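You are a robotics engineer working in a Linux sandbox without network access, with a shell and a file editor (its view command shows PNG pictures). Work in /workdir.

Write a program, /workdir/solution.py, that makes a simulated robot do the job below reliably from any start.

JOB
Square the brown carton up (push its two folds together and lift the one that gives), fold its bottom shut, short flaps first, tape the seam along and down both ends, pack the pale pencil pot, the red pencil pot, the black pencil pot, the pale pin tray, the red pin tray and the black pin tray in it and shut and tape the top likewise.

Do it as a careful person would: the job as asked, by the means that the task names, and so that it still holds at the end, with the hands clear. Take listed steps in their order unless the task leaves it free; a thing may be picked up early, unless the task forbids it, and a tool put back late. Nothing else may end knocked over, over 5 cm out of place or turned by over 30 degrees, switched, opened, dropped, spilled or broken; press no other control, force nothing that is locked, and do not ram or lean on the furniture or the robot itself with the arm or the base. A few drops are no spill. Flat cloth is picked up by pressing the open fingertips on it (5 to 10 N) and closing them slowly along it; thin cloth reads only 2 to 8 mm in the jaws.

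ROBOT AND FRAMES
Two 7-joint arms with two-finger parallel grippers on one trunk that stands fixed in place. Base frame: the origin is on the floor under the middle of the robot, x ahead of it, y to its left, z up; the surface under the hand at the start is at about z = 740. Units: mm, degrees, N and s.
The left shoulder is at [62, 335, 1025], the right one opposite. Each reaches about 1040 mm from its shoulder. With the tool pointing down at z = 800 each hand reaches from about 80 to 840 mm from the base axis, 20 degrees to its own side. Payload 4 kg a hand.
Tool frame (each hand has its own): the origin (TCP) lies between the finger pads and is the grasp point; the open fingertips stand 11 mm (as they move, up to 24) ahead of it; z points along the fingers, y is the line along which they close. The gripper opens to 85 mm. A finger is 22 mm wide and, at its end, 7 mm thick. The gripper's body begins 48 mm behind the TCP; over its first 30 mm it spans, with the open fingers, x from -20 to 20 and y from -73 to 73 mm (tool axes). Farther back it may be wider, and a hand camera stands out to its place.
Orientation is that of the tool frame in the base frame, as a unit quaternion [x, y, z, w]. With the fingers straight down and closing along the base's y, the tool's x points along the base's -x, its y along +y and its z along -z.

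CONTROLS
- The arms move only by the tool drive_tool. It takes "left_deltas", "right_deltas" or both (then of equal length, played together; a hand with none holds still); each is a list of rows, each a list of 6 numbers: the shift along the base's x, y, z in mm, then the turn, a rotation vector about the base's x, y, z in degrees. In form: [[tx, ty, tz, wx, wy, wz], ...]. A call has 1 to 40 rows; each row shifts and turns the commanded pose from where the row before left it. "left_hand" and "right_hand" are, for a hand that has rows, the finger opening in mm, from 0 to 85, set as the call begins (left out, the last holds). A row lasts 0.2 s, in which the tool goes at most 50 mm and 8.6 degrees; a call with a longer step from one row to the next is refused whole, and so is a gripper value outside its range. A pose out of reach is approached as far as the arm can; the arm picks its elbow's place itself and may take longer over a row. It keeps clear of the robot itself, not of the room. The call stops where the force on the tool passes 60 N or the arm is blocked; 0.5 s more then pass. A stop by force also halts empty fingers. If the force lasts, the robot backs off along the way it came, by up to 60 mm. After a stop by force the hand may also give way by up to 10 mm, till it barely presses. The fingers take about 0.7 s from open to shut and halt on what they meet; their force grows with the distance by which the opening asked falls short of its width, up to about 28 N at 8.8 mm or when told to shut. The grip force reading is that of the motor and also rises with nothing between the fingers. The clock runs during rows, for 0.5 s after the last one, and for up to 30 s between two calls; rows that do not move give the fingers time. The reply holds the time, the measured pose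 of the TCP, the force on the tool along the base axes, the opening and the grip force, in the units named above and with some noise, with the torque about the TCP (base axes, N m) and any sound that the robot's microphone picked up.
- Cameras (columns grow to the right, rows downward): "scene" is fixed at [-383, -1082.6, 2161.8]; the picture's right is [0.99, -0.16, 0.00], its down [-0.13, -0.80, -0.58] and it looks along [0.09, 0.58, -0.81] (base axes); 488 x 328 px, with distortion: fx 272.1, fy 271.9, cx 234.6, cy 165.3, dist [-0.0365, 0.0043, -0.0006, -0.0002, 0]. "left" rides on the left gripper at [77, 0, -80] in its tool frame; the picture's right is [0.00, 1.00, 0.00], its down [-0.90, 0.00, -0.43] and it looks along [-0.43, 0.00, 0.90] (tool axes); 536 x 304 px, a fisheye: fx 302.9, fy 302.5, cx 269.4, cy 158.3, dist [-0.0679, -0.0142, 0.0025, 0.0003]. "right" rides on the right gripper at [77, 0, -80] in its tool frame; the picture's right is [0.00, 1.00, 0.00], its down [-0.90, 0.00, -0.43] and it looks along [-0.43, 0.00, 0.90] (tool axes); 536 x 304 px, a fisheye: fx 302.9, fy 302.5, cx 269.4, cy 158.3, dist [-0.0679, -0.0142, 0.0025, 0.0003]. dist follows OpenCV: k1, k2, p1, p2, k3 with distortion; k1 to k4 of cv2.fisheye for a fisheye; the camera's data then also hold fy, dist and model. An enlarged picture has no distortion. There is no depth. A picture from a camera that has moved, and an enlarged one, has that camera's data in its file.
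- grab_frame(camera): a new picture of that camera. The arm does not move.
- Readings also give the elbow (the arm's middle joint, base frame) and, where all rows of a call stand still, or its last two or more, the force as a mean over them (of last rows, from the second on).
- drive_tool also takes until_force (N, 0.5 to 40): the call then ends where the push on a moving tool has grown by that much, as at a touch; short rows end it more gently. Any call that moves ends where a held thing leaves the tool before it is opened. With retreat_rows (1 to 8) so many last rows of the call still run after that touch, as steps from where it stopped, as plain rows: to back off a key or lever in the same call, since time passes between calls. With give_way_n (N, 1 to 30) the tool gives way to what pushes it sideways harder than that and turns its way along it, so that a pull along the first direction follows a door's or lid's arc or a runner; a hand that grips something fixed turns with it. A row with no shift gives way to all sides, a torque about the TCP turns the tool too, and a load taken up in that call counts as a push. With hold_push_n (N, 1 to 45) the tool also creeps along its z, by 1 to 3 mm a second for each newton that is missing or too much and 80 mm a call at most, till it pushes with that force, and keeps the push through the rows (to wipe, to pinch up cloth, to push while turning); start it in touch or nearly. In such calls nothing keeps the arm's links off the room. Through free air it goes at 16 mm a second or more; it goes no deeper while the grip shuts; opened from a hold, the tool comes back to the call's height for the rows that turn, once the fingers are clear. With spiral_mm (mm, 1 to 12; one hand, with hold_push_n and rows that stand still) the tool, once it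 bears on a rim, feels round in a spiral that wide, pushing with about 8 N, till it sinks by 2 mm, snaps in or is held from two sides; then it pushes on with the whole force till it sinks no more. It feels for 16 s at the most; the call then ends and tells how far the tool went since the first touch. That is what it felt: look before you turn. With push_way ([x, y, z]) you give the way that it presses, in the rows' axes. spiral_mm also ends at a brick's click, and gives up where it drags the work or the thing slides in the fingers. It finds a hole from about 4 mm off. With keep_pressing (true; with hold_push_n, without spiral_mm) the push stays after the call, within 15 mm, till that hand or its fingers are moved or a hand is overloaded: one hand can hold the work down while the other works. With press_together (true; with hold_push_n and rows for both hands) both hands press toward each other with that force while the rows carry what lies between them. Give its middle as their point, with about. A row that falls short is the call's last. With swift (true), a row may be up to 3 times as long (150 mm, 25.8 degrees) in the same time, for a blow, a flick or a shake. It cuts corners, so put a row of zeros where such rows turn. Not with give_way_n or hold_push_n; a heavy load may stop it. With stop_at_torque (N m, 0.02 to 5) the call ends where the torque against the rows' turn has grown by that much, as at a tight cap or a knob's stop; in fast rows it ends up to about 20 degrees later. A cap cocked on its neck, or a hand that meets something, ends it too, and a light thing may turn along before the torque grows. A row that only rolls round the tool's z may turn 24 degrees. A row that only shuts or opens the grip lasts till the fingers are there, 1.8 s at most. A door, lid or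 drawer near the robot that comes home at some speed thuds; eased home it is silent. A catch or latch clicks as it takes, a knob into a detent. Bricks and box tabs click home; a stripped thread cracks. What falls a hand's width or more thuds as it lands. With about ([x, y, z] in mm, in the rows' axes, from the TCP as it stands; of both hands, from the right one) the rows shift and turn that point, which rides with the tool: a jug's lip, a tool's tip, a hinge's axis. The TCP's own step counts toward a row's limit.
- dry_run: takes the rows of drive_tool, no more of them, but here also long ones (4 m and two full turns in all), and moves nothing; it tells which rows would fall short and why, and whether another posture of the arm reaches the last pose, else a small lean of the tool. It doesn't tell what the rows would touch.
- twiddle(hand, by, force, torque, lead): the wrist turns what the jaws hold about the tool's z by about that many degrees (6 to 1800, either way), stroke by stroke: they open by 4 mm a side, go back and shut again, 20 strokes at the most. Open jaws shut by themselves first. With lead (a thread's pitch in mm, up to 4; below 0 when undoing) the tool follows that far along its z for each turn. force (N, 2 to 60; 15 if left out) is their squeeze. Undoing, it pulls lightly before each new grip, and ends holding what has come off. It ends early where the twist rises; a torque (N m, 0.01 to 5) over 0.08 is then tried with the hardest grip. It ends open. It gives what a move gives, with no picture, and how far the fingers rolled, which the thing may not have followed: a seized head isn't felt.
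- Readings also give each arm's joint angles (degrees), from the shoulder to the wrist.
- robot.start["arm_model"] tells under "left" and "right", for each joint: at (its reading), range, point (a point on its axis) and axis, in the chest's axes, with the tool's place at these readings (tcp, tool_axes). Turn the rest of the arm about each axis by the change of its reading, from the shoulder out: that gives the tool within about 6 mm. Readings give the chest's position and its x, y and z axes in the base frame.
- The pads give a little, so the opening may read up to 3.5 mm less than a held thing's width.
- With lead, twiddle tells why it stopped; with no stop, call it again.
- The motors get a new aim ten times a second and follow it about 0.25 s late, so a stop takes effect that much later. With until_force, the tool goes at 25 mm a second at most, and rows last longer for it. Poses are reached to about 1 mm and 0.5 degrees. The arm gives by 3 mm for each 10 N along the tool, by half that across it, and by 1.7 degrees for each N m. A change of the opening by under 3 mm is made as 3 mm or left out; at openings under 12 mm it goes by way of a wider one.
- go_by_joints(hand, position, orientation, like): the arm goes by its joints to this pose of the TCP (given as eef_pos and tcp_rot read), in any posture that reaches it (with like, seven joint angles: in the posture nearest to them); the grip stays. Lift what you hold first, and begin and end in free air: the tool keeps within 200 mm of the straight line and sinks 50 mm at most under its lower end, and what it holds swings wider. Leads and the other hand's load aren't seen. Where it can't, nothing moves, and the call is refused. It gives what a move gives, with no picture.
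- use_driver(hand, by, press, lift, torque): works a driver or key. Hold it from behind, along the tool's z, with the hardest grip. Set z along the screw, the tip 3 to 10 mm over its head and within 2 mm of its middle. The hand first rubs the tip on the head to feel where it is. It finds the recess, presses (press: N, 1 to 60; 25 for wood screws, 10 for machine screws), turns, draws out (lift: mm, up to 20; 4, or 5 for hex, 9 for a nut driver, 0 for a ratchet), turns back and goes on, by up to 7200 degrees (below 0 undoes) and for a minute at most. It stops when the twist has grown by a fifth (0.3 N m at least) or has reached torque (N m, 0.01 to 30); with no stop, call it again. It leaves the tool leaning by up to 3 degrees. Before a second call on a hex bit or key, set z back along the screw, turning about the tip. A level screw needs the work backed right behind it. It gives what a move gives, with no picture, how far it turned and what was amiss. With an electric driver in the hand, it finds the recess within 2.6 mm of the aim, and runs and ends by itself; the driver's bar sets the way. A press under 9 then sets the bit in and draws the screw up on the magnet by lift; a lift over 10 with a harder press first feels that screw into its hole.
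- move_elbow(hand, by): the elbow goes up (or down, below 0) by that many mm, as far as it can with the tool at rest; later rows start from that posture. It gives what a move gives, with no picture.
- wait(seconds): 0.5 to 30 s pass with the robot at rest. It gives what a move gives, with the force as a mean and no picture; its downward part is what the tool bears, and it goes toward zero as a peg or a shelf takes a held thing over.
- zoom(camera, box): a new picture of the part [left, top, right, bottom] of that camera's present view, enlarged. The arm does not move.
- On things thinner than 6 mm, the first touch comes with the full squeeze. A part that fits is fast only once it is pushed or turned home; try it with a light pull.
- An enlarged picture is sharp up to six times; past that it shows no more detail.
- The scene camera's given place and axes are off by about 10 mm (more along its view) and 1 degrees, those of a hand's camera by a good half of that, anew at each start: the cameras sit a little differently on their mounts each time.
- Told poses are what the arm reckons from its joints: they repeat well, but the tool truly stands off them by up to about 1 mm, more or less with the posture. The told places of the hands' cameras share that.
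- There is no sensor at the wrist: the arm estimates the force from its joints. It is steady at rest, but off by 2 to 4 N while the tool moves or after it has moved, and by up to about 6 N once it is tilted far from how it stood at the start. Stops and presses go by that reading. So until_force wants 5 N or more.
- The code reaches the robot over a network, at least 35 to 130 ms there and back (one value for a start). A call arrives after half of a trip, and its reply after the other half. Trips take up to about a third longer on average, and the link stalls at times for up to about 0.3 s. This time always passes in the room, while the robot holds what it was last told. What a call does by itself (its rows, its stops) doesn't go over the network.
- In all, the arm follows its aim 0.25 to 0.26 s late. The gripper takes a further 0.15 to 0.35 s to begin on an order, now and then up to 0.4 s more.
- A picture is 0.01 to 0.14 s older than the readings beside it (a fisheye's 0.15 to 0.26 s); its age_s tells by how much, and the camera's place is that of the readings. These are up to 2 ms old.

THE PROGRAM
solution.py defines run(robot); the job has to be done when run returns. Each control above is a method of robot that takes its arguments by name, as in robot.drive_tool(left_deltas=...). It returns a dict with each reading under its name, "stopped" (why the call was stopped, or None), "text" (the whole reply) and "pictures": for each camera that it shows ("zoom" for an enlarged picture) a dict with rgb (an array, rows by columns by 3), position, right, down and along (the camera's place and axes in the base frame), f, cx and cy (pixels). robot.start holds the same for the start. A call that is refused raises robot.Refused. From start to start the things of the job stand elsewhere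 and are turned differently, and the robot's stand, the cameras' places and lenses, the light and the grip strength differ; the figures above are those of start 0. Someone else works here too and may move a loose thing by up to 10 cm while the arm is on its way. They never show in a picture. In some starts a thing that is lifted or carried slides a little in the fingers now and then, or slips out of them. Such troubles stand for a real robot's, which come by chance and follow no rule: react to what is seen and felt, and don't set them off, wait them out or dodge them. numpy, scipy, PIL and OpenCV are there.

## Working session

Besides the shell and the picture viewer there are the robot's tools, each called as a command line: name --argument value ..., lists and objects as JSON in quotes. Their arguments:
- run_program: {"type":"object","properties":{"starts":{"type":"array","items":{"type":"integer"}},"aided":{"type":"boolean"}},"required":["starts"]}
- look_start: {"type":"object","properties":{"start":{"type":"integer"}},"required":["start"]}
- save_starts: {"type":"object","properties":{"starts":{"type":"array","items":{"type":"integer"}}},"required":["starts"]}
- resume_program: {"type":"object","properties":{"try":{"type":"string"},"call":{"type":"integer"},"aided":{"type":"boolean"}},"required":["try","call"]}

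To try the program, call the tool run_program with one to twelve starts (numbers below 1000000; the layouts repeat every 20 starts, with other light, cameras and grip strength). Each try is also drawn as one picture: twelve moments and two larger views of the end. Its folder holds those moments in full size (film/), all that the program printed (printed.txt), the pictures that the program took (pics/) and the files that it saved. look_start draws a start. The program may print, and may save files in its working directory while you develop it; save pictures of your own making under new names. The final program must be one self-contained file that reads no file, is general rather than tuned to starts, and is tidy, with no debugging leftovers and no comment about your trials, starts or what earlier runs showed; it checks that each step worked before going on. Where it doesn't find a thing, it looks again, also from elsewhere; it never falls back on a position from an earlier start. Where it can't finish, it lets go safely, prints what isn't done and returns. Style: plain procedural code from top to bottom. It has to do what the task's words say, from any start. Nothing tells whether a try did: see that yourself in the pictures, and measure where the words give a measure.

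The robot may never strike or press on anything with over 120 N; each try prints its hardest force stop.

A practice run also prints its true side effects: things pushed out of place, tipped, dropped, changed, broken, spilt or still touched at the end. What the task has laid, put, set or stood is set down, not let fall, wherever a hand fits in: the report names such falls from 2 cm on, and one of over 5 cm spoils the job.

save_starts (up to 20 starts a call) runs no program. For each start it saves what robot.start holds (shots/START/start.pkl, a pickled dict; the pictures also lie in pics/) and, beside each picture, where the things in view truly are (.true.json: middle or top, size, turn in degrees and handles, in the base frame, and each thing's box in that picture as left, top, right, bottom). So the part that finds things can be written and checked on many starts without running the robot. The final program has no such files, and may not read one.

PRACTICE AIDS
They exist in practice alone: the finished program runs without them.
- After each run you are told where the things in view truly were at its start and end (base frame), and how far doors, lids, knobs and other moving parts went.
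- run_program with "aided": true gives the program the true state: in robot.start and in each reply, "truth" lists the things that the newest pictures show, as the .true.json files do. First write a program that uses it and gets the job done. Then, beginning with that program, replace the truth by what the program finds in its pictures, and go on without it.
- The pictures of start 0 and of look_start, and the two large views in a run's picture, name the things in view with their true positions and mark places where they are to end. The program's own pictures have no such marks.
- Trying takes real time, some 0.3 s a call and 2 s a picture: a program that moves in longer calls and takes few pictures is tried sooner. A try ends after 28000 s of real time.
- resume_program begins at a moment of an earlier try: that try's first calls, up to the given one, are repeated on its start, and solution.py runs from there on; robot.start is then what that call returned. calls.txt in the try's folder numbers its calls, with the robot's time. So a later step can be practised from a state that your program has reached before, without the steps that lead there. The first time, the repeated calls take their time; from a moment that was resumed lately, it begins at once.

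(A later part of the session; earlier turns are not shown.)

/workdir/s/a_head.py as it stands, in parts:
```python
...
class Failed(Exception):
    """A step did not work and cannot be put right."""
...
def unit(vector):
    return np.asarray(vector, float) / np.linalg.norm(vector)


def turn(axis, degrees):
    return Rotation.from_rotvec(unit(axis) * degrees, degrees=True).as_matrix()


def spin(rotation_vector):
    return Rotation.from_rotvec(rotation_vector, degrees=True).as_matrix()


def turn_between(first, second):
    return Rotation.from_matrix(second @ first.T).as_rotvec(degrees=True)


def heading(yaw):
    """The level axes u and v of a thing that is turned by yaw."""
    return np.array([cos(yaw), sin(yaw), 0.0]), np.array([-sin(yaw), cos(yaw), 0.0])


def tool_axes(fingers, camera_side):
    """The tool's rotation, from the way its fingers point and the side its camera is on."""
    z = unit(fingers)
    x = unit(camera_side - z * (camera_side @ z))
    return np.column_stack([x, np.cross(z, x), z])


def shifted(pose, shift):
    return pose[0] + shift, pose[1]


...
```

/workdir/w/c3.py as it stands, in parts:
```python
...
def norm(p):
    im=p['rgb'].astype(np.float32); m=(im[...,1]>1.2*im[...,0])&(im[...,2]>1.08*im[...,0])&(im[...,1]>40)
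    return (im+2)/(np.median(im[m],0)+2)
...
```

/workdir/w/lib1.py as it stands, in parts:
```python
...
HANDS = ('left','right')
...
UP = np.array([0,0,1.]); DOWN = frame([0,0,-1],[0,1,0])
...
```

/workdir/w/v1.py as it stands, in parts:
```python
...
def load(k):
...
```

View /workdir/w/m.png

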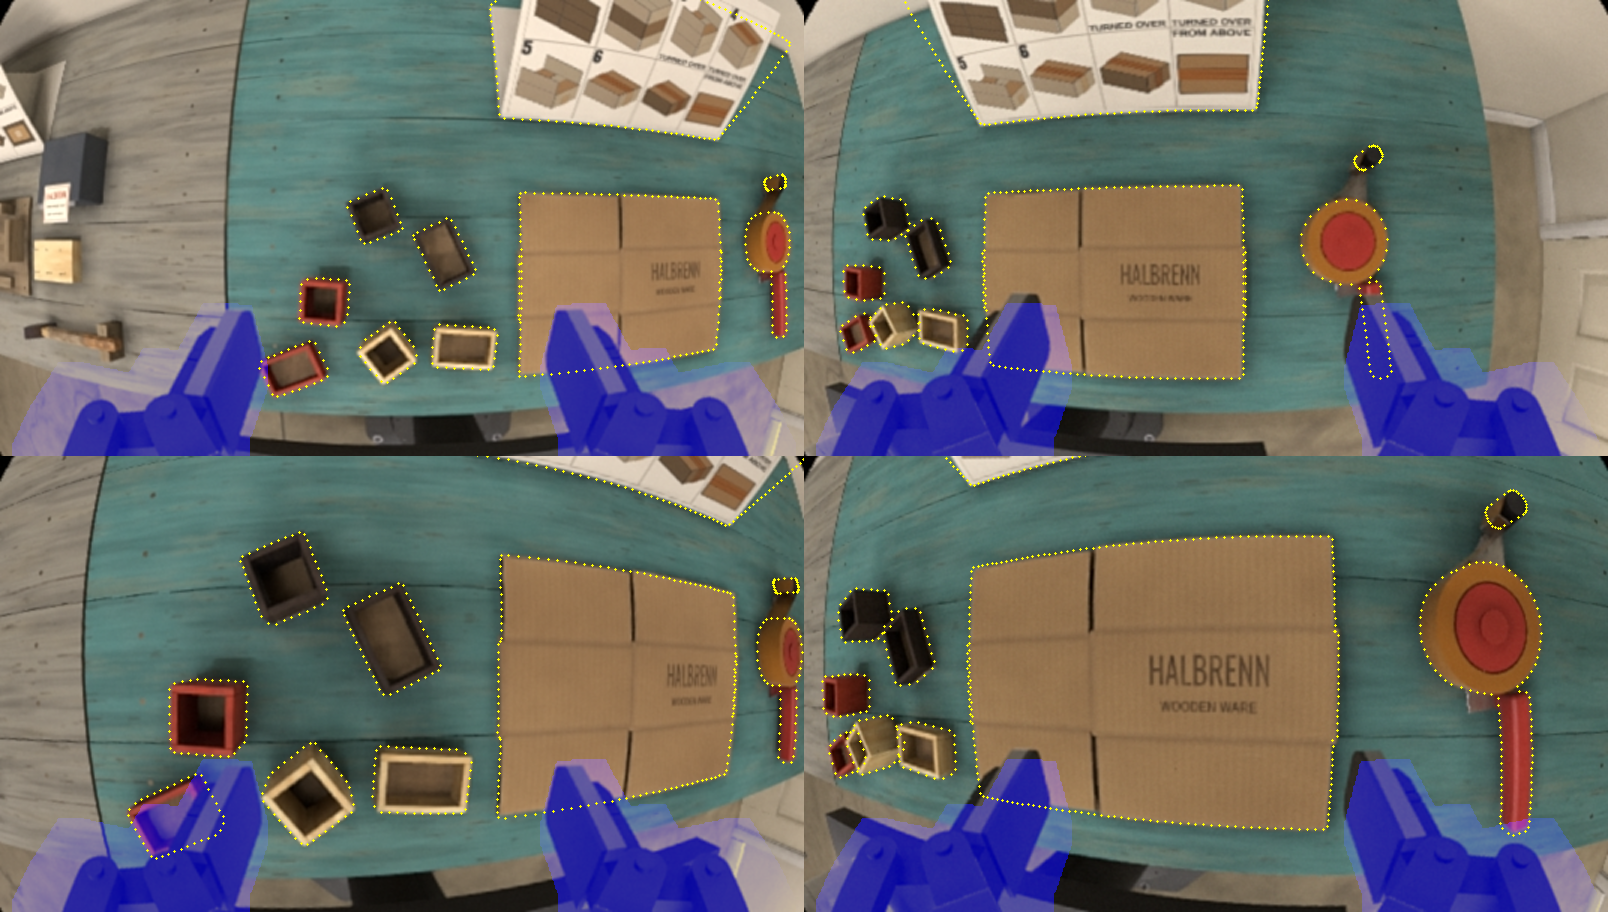

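```bash
cd /workdir/s; cat > b_move.py <<'E'


# ---------------------------------------------------------------- the arms' kinematics

def read_arms(start):
    chest = np.array(start['chest position'])
    now.arm = {}
    for hand in HANDS:
        model = start['arm_model'][hand]
        axes = np.array([unit(axis) for axis in model['axis']])
        now.arm[hand] = SimpleNamespace(
            at=np.array(model['at']), range=np.array(model['range']), points=np.array(model['point']) + chest,
            axes=axes, cross=[np.cross(np.eye(3), axis) for axis in axes], tcp=np.array(model['tcp']) + chest,
            tool=Rotation.from_matrix(np.array(model['tool_axes']).T).as_matrix())


def forward(hand, postures):
    """For each posture: the tool's position and rotation, and the joints' points and axes."""
    arm, points, axes = now.arm[hand], [], []
    sines, cosines = sin(postures - arm.at)[..., None, None], cos(postures - arm.at)[..., None, None]
    rotation, shift = np.tile(np.eye(3), (len(postures), 1, 1)), 0
    for i, cross in enumerate(arm.cross):
        points.append(rotation @ arm.points[i] + shift)
        axes.append(rotation @ arm.axes[i])
        rotation = rotation @ (np.eye(3) + sines[:, i] * cross + (1 - cosines[:, i]) * (cross @ cross))
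        shift = points[i] - rotation @ arm.points[i]
    return rotation @ arm.tcp + shift, rotation @ arm.tool, np.stack(points, 1), np.stack(axes, 1)


def inverse(hand, postures, pose, rounds):
    """Bend each posture toward the pose. Returns them, how far each misses it, and the elbows."""
    for _ in range(rounds):
        position, rotation, points, axes = forward(hand, postures)
        error = np.hstack([pose[0] - position,
                           300 * Rotation.from_matrix(pose[1] @ rotation.transpose(0, 2, 1)).as_rotvec()])
        miss = np.linalg.norm(error, axis=1)
        if miss.max() < 0.5:
            break
        levers = np.concatenate([np.cross(axes, position[:, None] - points), 300 * axes], axis=2)
        error *= np.minimum(1, 120 / (miss + 1e-9))[:, None]
        step = levers @ np.linalg.solve(levers.transpose(0, 2, 1) @ levers + 100 * np.eye(6), error[..., None])
        postures = postures + np.degrees(step[..., 0])
    return postures, miss, points[:, 3]


def in_steps(path, step, swing):
    poses = path[:1]
    for position, rotation in path[1:]:
        start, rotation_vector = poses[-1], turn_between(poses[-1][1], rotation)
        count = int(max(np.linalg.norm(position - start[0]) / step, np.linalg.norm(rotation_vector) / swing)) + 1
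        poses += [(start[0] + (position - start[0]) * k / count, spin(rotation_vector * k / count) @ start[1])
                  for k in range(1, count + 1)]
    return poses


def strain(hand, postures, path):
    """How awkward the path is at its worst, from each posture: joint limits, reach, a low elbow."""
    worst, limits = 0, now.arm[hand].range
    for pose in in_steps(path, 70, 18):
        postures, miss, elbow = inverse(hand, postures, pose, 5)
        room = np.minimum(postures - limits[:, 0], limits[:, 1] - postures)
        cost = (np.maximum(0, 22 - room) ** 2).sum(1) / 50 + np.minimum(miss, 100) * (miss > 1)
        cost += (np.maximum(0, 1150 - elbow[:, 2]) / 50) ** 2 + (1450 - elbow[:, 2]) / 300
        cost += (postures[:, 2] / 120) ** 2 + (np.maximum(0, 200 + SIDE[hand] * elbow[:, 1]) / 60) ** 2
        worst = np.maximum(worst, cost)
    return worst


def best_posture(hand, path):
    """The joint angles to begin the path with, and their strain."""
    bearing = SIDE[hand] * np.degrees(np.arctan2(path[0][0][1] + SIDE[hand] * 330, path[0][0][0] - 60))
    seeds = np.array([[bearing + 0.8 * swivel, 30, swivel, 90, twist, 70, 0]
                      for swivel in range(-90, 91, 20) for twist in (0, 90, -90)], float)
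    postures, miss, _ = inverse(hand, seeds, path[0], 35)
    postures = np.vstack([postures[miss < 1], postures[miss < 1] * [1, 1, 1, 1, 1, -1, 1] + [0, 0, 0, 0, 180, 0, 180]])
    postures = (postures + 180) % 360 - 180
    limits = now.arm[hand].range
    postures = postures[((postures > limits[:, 0]) & (postures < limits[:, 1])).all(1)]
    if not len(postures):
        return None, 200
    costs = strain(hand, postures, path)
    return postures[costs.argmin()], costs.min()


# ---------------------------------------------------------------- moving

def command(control, **arguments):
    now.last = getattr(now.robot, control)(**arguments)
    return now.last['stopped']


def pose_of(hand):
    return np.array(now.last[hand + '_eef_pos'], float), Rotation.from_quat(now.last[hand + '_tcp_rot']).as_matrix()


def gap_of(hand):
    return now.last[hand + '_finger_gap']


def force_on(hand):
    return np.array(now.last[hand + '_force'], float)


def rows_to(ways, step, swing):
    """Rows that take the hands through their waypoints together, and the waypoint of each row."""
    rows, legs, at = {hand: [] for hand in ways}, [], dict(now.aim)
    for leg, poses in enumerate(zip(*ways.values())):
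        deltas = [np.r_[pose[0] - at[hand][0], turn_between(at[hand][1], pose[1])] for hand, pose in zip(ways, poses)]
        count = int(max(max(np.linalg.norm(d[:3]) / step, np.linalg.norm(d[3:]) / swing) for d in deltas)) + 1
        for hand, delta in zip(ways, deltas):
            rows[hand] += [(delta / count).tolist()] * count
        legs += [leg] * count
        at = dict(zip(ways, poses))
    return rows, legs


def move(ways, gaps={}, step=45, swing=8, rest=0, give=6):
    """Drive the hands through their waypoints. They must end within give mm of the last."""
    rows, legs = rows_to(ways, step, swing)
    for first in range(0, len(legs) + rest, 40):
        began = now.last['time']
        stopped = command('drive_tool', **{hand + '_hand': gap for hand, gap in gaps.items()},
                          **{hand + '_deltas': (rows[hand] + [[0] * 6] * rest)[first:first + 40] for hand in ways})
        now.heard += now.last['text']
        if stopped:
            now.aim.update({hand: pose_of(hand) for hand in ways})
            if 'left the tool' not in stopped or now.held:
                raise Failed(stopped)
            leg = legs[min(first + max(0, int((now.last['time'] - began - 1) / 0.2)), len(legs) - 1)]
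            return move({hand: way[leg:] for hand, way in ways.items()}, gaps, step, swing, rest, give)
    now.aim.update({hand: way[-1] for hand, way in ways.items()})
    for hand, way in ways.items():
        position, rotation = pose_of(hand)
        if np.linalg.norm(position - way[-1][0]) > give or np.linalg.norm(turn_between(rotation, way[-1][1])) > give / 2:
            now.aim[hand] = position, rotation
            raise Failed(f'the {hand} hand did not get where it should')


def set_fingers(hand, gap):
    move({hand: [now.aim[hand]]}, {hand: gap}, rest=6, give=20)


def raised(pose, height):
    return shifted(pose, UP * max(0, height - pose[0][2]))


def travel(paths, gaps={}, height=1090):
    """Take the hands over everything to the start of their paths, in postures that suit the rest."""
    move({hand: [raised(now.aim[hand], height)] for hand in paths})
    for hand, path in paths.items():
        path = [raised(path[0], height)] + path
        posture, cost = best_posture(hand, path)
        direct = strain(hand, np.array([now.last[hand + '_joint angles']]), [now.aim[hand]] + path)[0]
        if posture is not None and direct > cost + 2:
            command('go_by_joints', hand=hand, position=path[0][0].tolist(), like=posture.tolist(),
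                    orientation=Rotation.from_matrix(path[0][1]).as_quat().tolist())
            now.aim[hand] = pose_of(hand)
            if now.last['stopped']:
                raise Failed(now.last['stopped'])
    move({hand: [raised(path[0], height), path[0]] for hand, path in paths.items()}, gaps, rest=1)
E
cat > ../w/lay.py <<'E'
import json,glob,re,pickle,numpy as np
L={}
for k in range(20):
    T={}
    for f in sorted(glob.glob(f'/workdir/shots/{k}/pics/*.true.json')):
        d=json.load(open(f)); d=d if isinstance(d,list) else d.get('things',d)
        for t in d: T[t['name']]=t
    for f in glob.glob(f'/workdir/runs/03[45]_start{k}/*_[0-3].pkl'):
        for t in pickle.load(open(f,'rb'))[1]['truth']: T[t['name']]=t
    tr={n:np.r_[t['centre'][:2],t['yaw']] for n,t in T.items() if 'carton' not in n and ('pot' in n or 'tray' in n or 'gun' in n or n=='leaflet')}
    if 'red tape gun' in tr: tr['tape gun']=tr.pop('red tape gun')
    t=T['brown carton inside']; a=np.radians(t['yaw']); u=np.array([np.cos(a),np.sin(a)]); v=np.array([-u[1],u[0]])
    tr['flat carton']=np.r_[np.array(t['top'][:2])+42*v+80*u,t['yaw']]
    for f in glob.glob(f'/workdir/w/cal{k}.pkl'):
        for n,p in pickle.load(open(f,'rb'))[1].items(): tr.setdefault(n,p)
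    L[k]=tr; print(k,len(tr),*[tr[n].round().astype(int) if n in tr else None for n in ('flat carton','tape gun','leaflet')])
pickle.dump(L,open('/workdir/w/lay.pkl','wb'))
E
python3 ../w/lay.py
```

```text
0 9 [ 452 -384 -105] [ 447 -703   24] [ 757 -368  -92]
1 9 [ 567 -302 -105] [ 545 -652   34] [ 855 -270  -84]
2 9 [ 481 -383 -107] [ 498 -690    9] [ 771 -364 -103]
3 9 [ 373 -235  -90] [ 392 -571   10] [ 707 -235  -90]
4 9 [ 403 -153  -74] [ 524 -502   -1] [ 732 -130  -83]
5 9 [ 373 -135  -90] [ 392 -471   10] [ 710 -135  -90]
6 9 [ 522 -208 -114] [ 577 -555   17] [ 846 -200  -76]
7 9 [ 372 -211  -73] [ 553 -546    9] [ 763 -166  -94]
8 9 [ 368 -292  -74] [ 486 -662   12] [ 689 -332  -90]
9 9 [ 435 -152  -70] [ 483 -405   14] [ 794 -194  -99]
10 9 [ 427 -142  -89] [ 561 -508    0] [737 -88 -94]
11 8 [ 401 -307  -99] None [ 707 -335  -90]
12 7 [ 423 -285  -90] None None
13 9 [ 386 -156  -78] [ 450 -389   -8] [ 803 -103  -93]
14 8 [ 354 -258  -98] None [ 653 -150  -87]
15 8 [ 413 -330  -64] None [ 737 -213  -82]
16 9 [ 423 -235  -90] [ 442 -571   10] [ 759 -234  -90]
17 7 [ 350 -237  -82] None None
18 9 [ 474 -356  -71] [ 618 -675  -17] [ 836 -302  -85]
19 8 [ 376 -324 -106] None [ 680 -397  -99]
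```

```bash
cd /workdir; cat > w/k1.py <<'E'
import pickle,time
exec(''.join(open(f'/workdir/s/{f}.py').read() for f in ('a_head','b_move','c_see')))
np.set_printoptions(precision=1,suppress=True,linewidth=200)
st=pickle.load(open('/workdir/shots/3/start.pkl','rb')); read_arms(st); L=pickle.load(open('/workdir/w/lay.pkl','rb'))
def gp(place,gamma,xg=-55):
    R=turn(UP,place[2]); G=tool_axes([sin(gamma),0,-cos(gamma)],np.array([cos(gamma),0,sin(gamma)]))
    return np.r_[place[:2],GUN_HEIGHT]+R@[xg,-17,2],R@G
if __name__=='__main__':
  t=time.time()
  for k in L:
    if 'tape gun' in L[k]:
        g=L[k]['tape gun']; print(k,g,[round(best_posture('right',[shifted(gp(g,a),320*UP),gp(g,a)])[1],1) for a in (0,30,45,51)])
  print(time.time()-t)
  for yaw in (-20,0,20,45):
    print('yaw',yaw)
    for y in (-400,-470,-540,-610): print(y,[int(best_posture('right',[shifted(gp(np.array([x,y,yaw]),51),320*UP),gp(np.array([x,y,yaw]),51)])[1]) for x in (380,420,460,500,540,580,620,660)])
E
python3 w/k1.py; cat w/t4.py | head -50
```

```text
0 [ 447.4 -702.7   23.5] [np.float64(0.5), np.float64(0.5), np.float64(0.6), np.float64(0.7)]
1 [ 545. -652.   34.] [np.float64(0.8), np.float64(0.6), np.float64(0.7), np.float64(0.8)]
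2 [ 497.9 -690.2    9.5] [np.float64(0.5), np.float64(0.5), np.float64(0.6), np.float64(0.6)]
3 [ 392. -571.   10.] [np.float64(0.3), np.float64(1.4), np.float64(2.0), np.float64(2.0)]
4 [ 524. -502.   -1.] [np.float64(0.4), np.float64(1.8), np.float64(6.3), np.float64(8.5)]
5 [ 392. -471.   10.] [np.float64(0.8), np.float64(11.0), np.float64(13.9), np.float64(14.5)]
6 [ 577. -555.   17.] [np.float64(0.5), np.float64(0.4), np.float64(0.5), np.float64(0.6)]
7 [ 553. -546.    9.] [np.float64(0.4), np.float64(0.4), np.float64(0.5), np.float64(0.7)]
8 [ 486.2 -662.5   12.1] [np.float64(0.5), np.float64(0.4), np.float64(0.6), np.float64(0.6)]
9 [ 483. -405.   14.] [np.float64(0.3), np.float64(6.3), np.float64(12.1), np.float64(14.3)]
10 [ 561. -508.    0.] [np.float64(0.4), np.float64(0.4), np.float64(2.9), np.float64(4.3)]
13 [ 450. -389.   -8.] [np.float64(0.5), np.float64(20.6), np.float64(48.1), np.float64(106.1)]
16 [ 442. -571.   10.] [np.float64(0.3), np.float64(0.6), np.float64(1.3), np.float64(1.3)]
18 [ 617.6 -675.1  -16.7] [np.float64(2.9), np.float64(0.5), np.float64(0.5), np.float64(0.6)]
1.1940817832946777
yaw -20
-400 [153, 185, 55, 29, 18, 10, 4, 1]
-470 [169, 136, 46, 26, 16, 9, 4, 1]
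-540 [40, 33, 25, 17, 11, 6, 2, 0]
-610 [17, 15, 12, 8, 5, 2, 0, 0]
yaw 0
-400 [99, 57, 37, 25, 16, 9, 4, 1]
-470 [28, 25, 20, 14, 9, 5, 2, 0]
-540 [11, 10, 8, 5, 3, 1, 0, 0]
-610 [2, 2, 1, 1, 0, 0, 0, 0]
yaw 20
-400 [18, 15, 12, 8, 4, 2, 0, 0]
-470 [6, 5, 3, 2, 1, 0, 0, 0]
-540 [1, 0, 0, 0, 0, 0, 0, 0]
-610 [0, 0, 0, 0, 0, 0, 0, 0]
yaw 45
-400 [1, 0, 0, 0, 0, 0, 0, 0]
-470 [0, 0, 0, 0, 0, 0, 0, 0]
-540 [0, 0, 0, 0, 0, 0, 0, 0]
-610 [0, 0, 0, 0, 0, 0, 0, 0]
exec(open('w/lib1.py').read()); exec(open('w/kin.py').read()); exec(open('w/gun.py').read()); exec(open('w/box.py').read())
d=pickle.load(open('shots/3/start.pkl','rb')); load_arms(d)
def chain(h,Q):
    p,R,pts,ax=fk(h,Q); W=p-310*R[:,:,2]; sh=np.tile([60,332 if h=='left' else -332,1025.],(len(Q),1))
    K=[sh-[0,0,250],sh,pts[:,3],W,p-100*R[:,:,2]]
    return np.concatenate([a[:,None]+(b-a)[:,None]*np.linspace(0,1,9)[None,:,None] for a,b in zip(K,K[1:])],1)
for top in (836,):
  for T0 in ((350,-200),(350,-300),(400,-150),(400,-250),(400,-350),(480,-150),(480,-250),(480,-350),(560,-250)):
   out=[]
   for yaw in (-90,-80,-70,-60,-50,-40):
    u=np.array([cosd(yaw),sind(yaw),0]); v=np.cross(UP,u); T=np.array([*T0,top])
    path=[hand_for_gun(gun_at(T+a*u+z*UP,-u,f),gun_grip(52)) for a,z,f in ((140,-55,112),(125,13,100),(100,13,80),(0,13,70),(-110,13,45),(-135,0,38),(-135,-55,38))]
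    Q=postures("right",*path[0])
    if not len(Q): out.append("   no right  |"); continue
    c,tr=path_cost('right',Q,path); k=np.argmin(c); A=chain('right',tr[-5:,k]).reshape(-1,3)
    R=frame_zx(-(UP+v*0.55-u*0.9),v); pl=touch_pose(T-60*u+62*v,UP,R,0)
    Ql=postures('left',*pl)
    if not len(Ql): out.append('c%2.0f    --    |'%min(c[k],99)); continue
    B=chain('left',Ql); D=np.linalg.norm(B[:,:,None]-A,axis=3).min((1,2)); cl=strain('left',Ql,np.zeros(len(Ql)),fk('left',Ql)[2])
    j=np.argmin(cl); out.append('c%2.0f l%2.0f d%3d |'%(min(c[k],99),cl[j],D[j]))
   print(top,T0,' '.join(out))
```

```bash
cd /workdir; sed -i 's/for top in (836,):/for top in (836,917):/; s/for T0 in (.*/for T0 in ((360,-220),(360,-300),(420,-180),(420,-240),(420,-300),(420,-380),(480,-180),(480,-240),(480,-320),(540,-260)):/; s/((140,-55,112),(125,13,100),(100,13,80),(0,13,70),(-110,13,45),(-135,0,38),(-135,-55,38))/((140,-55,122),(125,13,120),(0,13,118),(0,13,70),(-110,13,38),(-135,0,34),(-125,-55,34),(-200,-55,34))/; s/tr\[-5:,k\]/tr[-7:,k]/; s/(-90,-80,-70,-60,-50,-40)/(-95,-85,-75,-65,-55)/' w/t4.py; python3 w/t4.py
```

```text
836 (360, -220) c24 l 1 d 30 | c18 l 1 d 24 | c14 l 0 d 83 | c10 l 0 d167 | c 7 l 0 d226 |
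836 (360, -300) c18 l 1 d 44 | c13 l 1 d 78 | c10 l 1 d151 | c 7 l 0 d226 | c10 l 0 d226 |
836 (420, -180) c46 l 1 d 19 | c21 l 1 d 14 | c16 l 0 d 21 | c12 l 0 d110 | c 8 l 0 d193 |
836 (420, -240) c20 l 1 d 30 | c16 l 1 d 46 | c13 l 1 d 78 | c10 l 0 d161 | c 7 l 0 d226 |
836 (420, -300) c13 l 1 d 36 | c11 l 1 d 68 | c10 l 1 d131 | c 8 l 1 d217 | c 8 l 0 d226 |
836 (420, -380) c 8 l17 d 16 | c 7 l 2 d122 | c 7 l 1 d205 | c10 l 1 d226 | c15 l 1 d226 |
836 (480, -180) c99 l 1 d 17 | c21 l 1 d 16 | c18 l 1 d 36 | c13 l 0 d 86 | c 8 l 0 d177 |
836 (480, -240) c20 l 1 d 19 | c16 l 1 d 44 | c13 l 1 d 67 | c10 l 1 d142 | c 7 l 0 d226 |
836 (480, -320) c11    --    | c11 l 1 d 59 | c 8 l 1 d135 | c 7 l 1 d215 | c 8 l 1 d226 |
836 (540, -260) c19    --    | c13 l 1 d 19 | c10 l 1 d 76 | c 9 l 1 d147 | c 6 l 1 d226 |
917 (360, -220) c24 l 1 d 18 | c16 l 0 d 25 | c10 l 0 d 80 | c 7 l 0 d158 | c 5 l 0 d226 |
917 (360, -300) c12 l 1 d 10 | c 9 l 1 d 72 | c 7 l 0 d151 | c 4 l 0 d226 | c 5 l 0 d226 |
917 (420, -180) c43 l 1 d 12 | c21 l 0 d 12 | c15 l 0 d 28 | c 9 l 0 d108 | c 5 l 0 d183 |
917 (420, -240) c20 l 1 d 15 | c15 l 1 d 14 | c10 l 0 d 72 | c 6 l 0 d156 | c 3 l 0 d226 |
917 (420, -300) c14 l 1 d  5 | c10 l 1 d 51 | c 6 l 0 d123 | c 4 l 0 d210 | c 3 l 0 d226 |
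917 (420, -380) c 7    --    | c 5 l 1 d126 | c 3 l 1 d205 | c 2 l 1 d226 | c 8 l 1 d226 |
917 (480, -180) c62 l 1 d  6 | c21 l 1 d  5 | c14 l 0 d 14 | c 9 l 0 d 89 | c 5 l 0 d170 |
917 (480, -240) c21 l 1 d  6 | c13 l 1 d 18 | c 9 l 1 d 45 | c 6 l 0 d134 | c 3 l 0 d221 |
917 (480, -320) c10    --    | c 7 l 1 d 57 | c 5 l 1 d126 | c 3 l 1 d207 | c 2 l 0 d226 |
917 (540, -260) c19    --    | c15 l 2 d 17 | c11 l 1 d 47 | c 7 l 1 d138 | c 2 l 0 d218 |
```

```bash
cd /workdir; ls runs/029_start3/film; python3 - <<'E'
import cv2,glob,numpy as np
f=sorted(glob.glob('/workdir/runs/029_start3/film/*.png'))
a=cv2.imread(f[-1]); print(a.shape)
b=cv2.imread('/workdir/shots/5/pics/000_scene.png')
cv2.imwrite('/workdir/w/m.png',np.hstack([cv2.resize(a[100:560,250:750],(750,690),interpolation=cv2.INTER_CUBIC),cv2.resize(b[40:270,120:370],(750,690),interpolation=cv2.INTER_CUBIC)]))
E
```

```text
00_212s.png
01_212s.png
02_224s.png
03_224s.png
04_238s.png
05_238s.png
06_238s.png
07_238s.png
08_252s.png
09_252s.png
10_262s.png
11_262s.png
(400, 640, 3)
```

View /workdir/w/m.png

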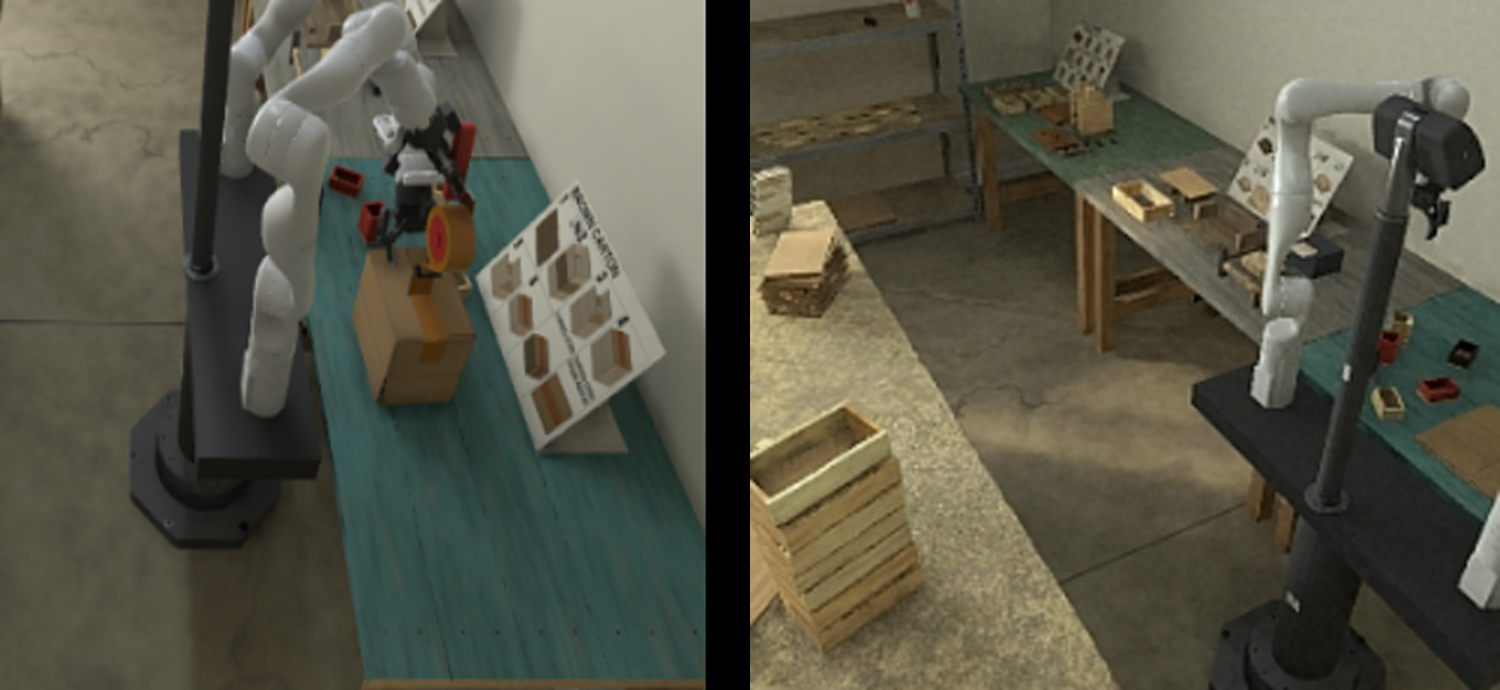

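```bash
cd /workdir; cat > w/k2.py <<'E'
exec(open('/workdir/w/k1.py').read().split("if __name__")[0])
def chain(h,Q):
    p,R,pts,ax=forward(h,Q); W=p-310*R[:,:,2]; sh=np.tile([60,332 if h=='left' else -332,1025.],(len(Q),1))
    K=[sh-[0,0,250],sh,pts[:,3],W,p-100*R[:,:,2]]
    return np.concatenate([a[:,None]+(b-a)[:,None]*np.linspace(0,1,9)[None,:,None] for a,b in zip(K,K[1:])],1)
def hand(T,u,a,z,phi,gamma=52,xg=-45):
    x=u*cos(phi)-UP*sin(phi); y=u*sin(phi)+UP*cos(phi); R=np.column_stack([x,y,np.cross(x,y)])
    G=tool_axes([sin(gamma),0,-cos(gamma)],np.array([cos(gamma),0,sin(gamma)]))
    return T+a*u+z*UP+R@(np.array([xg,-17,2])-ROLLER),R@G
if __name__=='__main__':
 for top,phi in ((836,34),(836,40)):
  for T0 in ((340,-220),(340,-300),(420,-180),(420,-240),(420,-300),(420,-380),(500,-180),(500,-260),(500,-340),(580,-260)):
   out=[]
   for yaw in (-80,-70,-60,-50,-40):
    u,v=heading(yaw); T=np.array([*T0,top]); path=[hand(T,u,-125,-52,phi),hand(T,u,-125,13,phi)]
    q,c=best_posture('right',path)
    if q is None: out.append(' '*22+'|'); continue
    A=chain('right',q[None])[0]; R=tool_axes(-(UP+v*0.55-u*0.9),v); ql,cl=best_posture('left',[(T-60*u+62*v-R[:,2]*24,R)])
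    D=np.linalg.norm(chain('left',ql[None])[0][:,None]-A,axis=2).min() if ql is not None else 0
    out.append('c%2.0f j3%4d j6%4d d%3d m%3d|'%(min(c,99),q[2],abs(q[5]),D,np.linalg.norm(A[:,:2]-[-60,0],axis=1).min()))
   print(phi,T0,' '.join(out))
E
python3 w/k2.py
```

```text
34 (340, -220) c11 j3 -11 j6  95 d114 m166| c 8 j3  65 j6  62 d190 m 64| c 3 j3  66 j6  54 d246 m 58| c 1 j3  53 j6  51 d246 m  5| c 2 j3  29 j6  58 d246 m 66|
34 (340, -300) c 8 j3 -12 j6  89 d190 m159| c 5 j3  57 j6  55 d246 m 15| c 2 j3  68 j6  47 d247 m  4| c 3 j3  36 j6  54 d246 m 74| c 7 j3  17 j6  59 d247 m145|
34 (420, -180) c12 j3 -10 j6  95 d 71 m204| c10 j3 -16 j6  92 d129 m185| c 7 j3  37 j6  58 d202 m  2| c 3 j3  68 j6  37 d246 m 22| c 3 j3  48 j6  40 d246 m 29|
34 (420, -240) c 9 j3 -24 j6  98 d119 m249| c 8 j3 -26 j6  93 d180 m185| c 6 j3  40 j6  52 d246 m 17| c 3 j3-103 j6  30 d247 m 25| c 7 j3-108 j6  22 d247 m 90|
34 (420, -300) c 6 j3 -30 j6  97 d169 m242| c 6 j3 -27 j6  90 d238 m157| c 5 j3  45 j6  45 d246 m 40| c 6 j3-110 j6  25 d246 m 77|                       |
34 (420, -380) c 4 j3 -38 j6  97 d237 m214| c 5 j3 -36 j6  90 d246 m140| c10 j3-110 j6  23 d247 m 86|                       |                       |
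34 (500, -180) c11 j3 -21 j6  98 d 80 m261| c 9 j3 -24 j6  94 d117 m254| c 7 j3 -35 j6  96 d183 m204| c 6 j3  10 j6  61 d246 m 98| c 6 j3-124 j6  26 d246 m 57|
34 (500, -260) c 6 j3 -26 j6  95 d120 m289| c 5 j3 -36 j6  97 d187 m246| c 5 j3 -37 j6  93 d246 m167| c 7 j3 -14 j6  74 d246 m118|                       |
34 (500, -340) c 3 j3 -36 j6  97 d171 m301| c 3 j3 -41 j6  96 d246 m222| c 6 j3 -43 j6  94 d246 m165|                       |                       |
34 (580, -260) c 5 j3 -32 j6  97 d 75 m320| c 4 j3 -43 j6  99 d164 m320| c 3 j3 -43 j6  96 d245 m245| c 4 j3 -44 j6  93 d246 m196|                       |
40 (340, -220) c 8 j3 -11 j6  90 d136 m164| c 5 j3  40 j6  64 d210 m  5| c 2 j3  55 j6  53 d235 m 22| c 1 j3  46 j6  52 d235 m 14| c 3 j3  10 j6  64 d235 m 83|
40 (340, -300) c 5 j3 -13 j6  84 d213 m154| c 3 j3  37 j6  59 d235 m 37| c 2 j3  48 j6  51 d235 m 26| c 5 j3-106 j6  38 d236 m 94| c 9 j3 -94 j6  36 d236 m163|
40 (420, -180) c 9 j3 -24 j6  97 d 84 m247| c 7 j3 -25 j6  92 d149 m199| c 5 j3  23 j6  61 d216 m 59| c 2 j3  46 j6  44 d235 m 25| c 3 j3-102 j6  21 d235 m 54|
40 (420, -240) c 6 j3 -29 j6  95 d131 m249| c 5 j3 -27 j6  89 d200 m180| c 3 j3  20 j6  59 d235 m 77| c 3 j3-103 j6  25 d236 m 52| c 9 j3-107 j6  20 d236 m112|
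40 (420, -300) c 4 j3 -32 j6  92 d189 m234| c 3 j3 -28 j6  85 d235 m156| c 4 j3   5 j6  63 d235 m 98| c 8 j3 -98 j6  19 d235 m104|                       |
40 (420, -380) c 2 j3 -43 j6  94 d235 m215| c 4 j3 -34 j6  83 d236 m155| c12 j3-111 j6  24 d236 m116|                       |                       |
40 (500, -180) c 8 j3 -33 j6  99 d 71 m292| c 6 j3 -36 j6  96 d127 m271| c 4 j3 -42 j6  94 d198 m202| c 3 j3  -6 j6  66 d235 m136| c 6 j3 -13 j6  66 d235 m114|
40 (500, -260) c 4 j3 -37 j6  97 d134 m317| c 3 j3 -43 j6  95 d204 m244| c 2 j3 -40 j6  87 d235 m177| c 5 j3 -30 j6  76 d236 m143|                       |
40 (500, -340) c 1 j3 -43 j6  95 d191 m300| c 1 j3 -50 j6  96 d236 m230| c 5 j3 -51 j6  92 d236 m186|                       |                       |
40 (580, -260) c 3 j3 -43 j6  98 d 89 m338| c 2 j3 -45 j6  94 d174 m321| c 1 j3 -53 j6  96 d235 m257| c 3 j3 -54 j6  91 d235 m219|                       |
```

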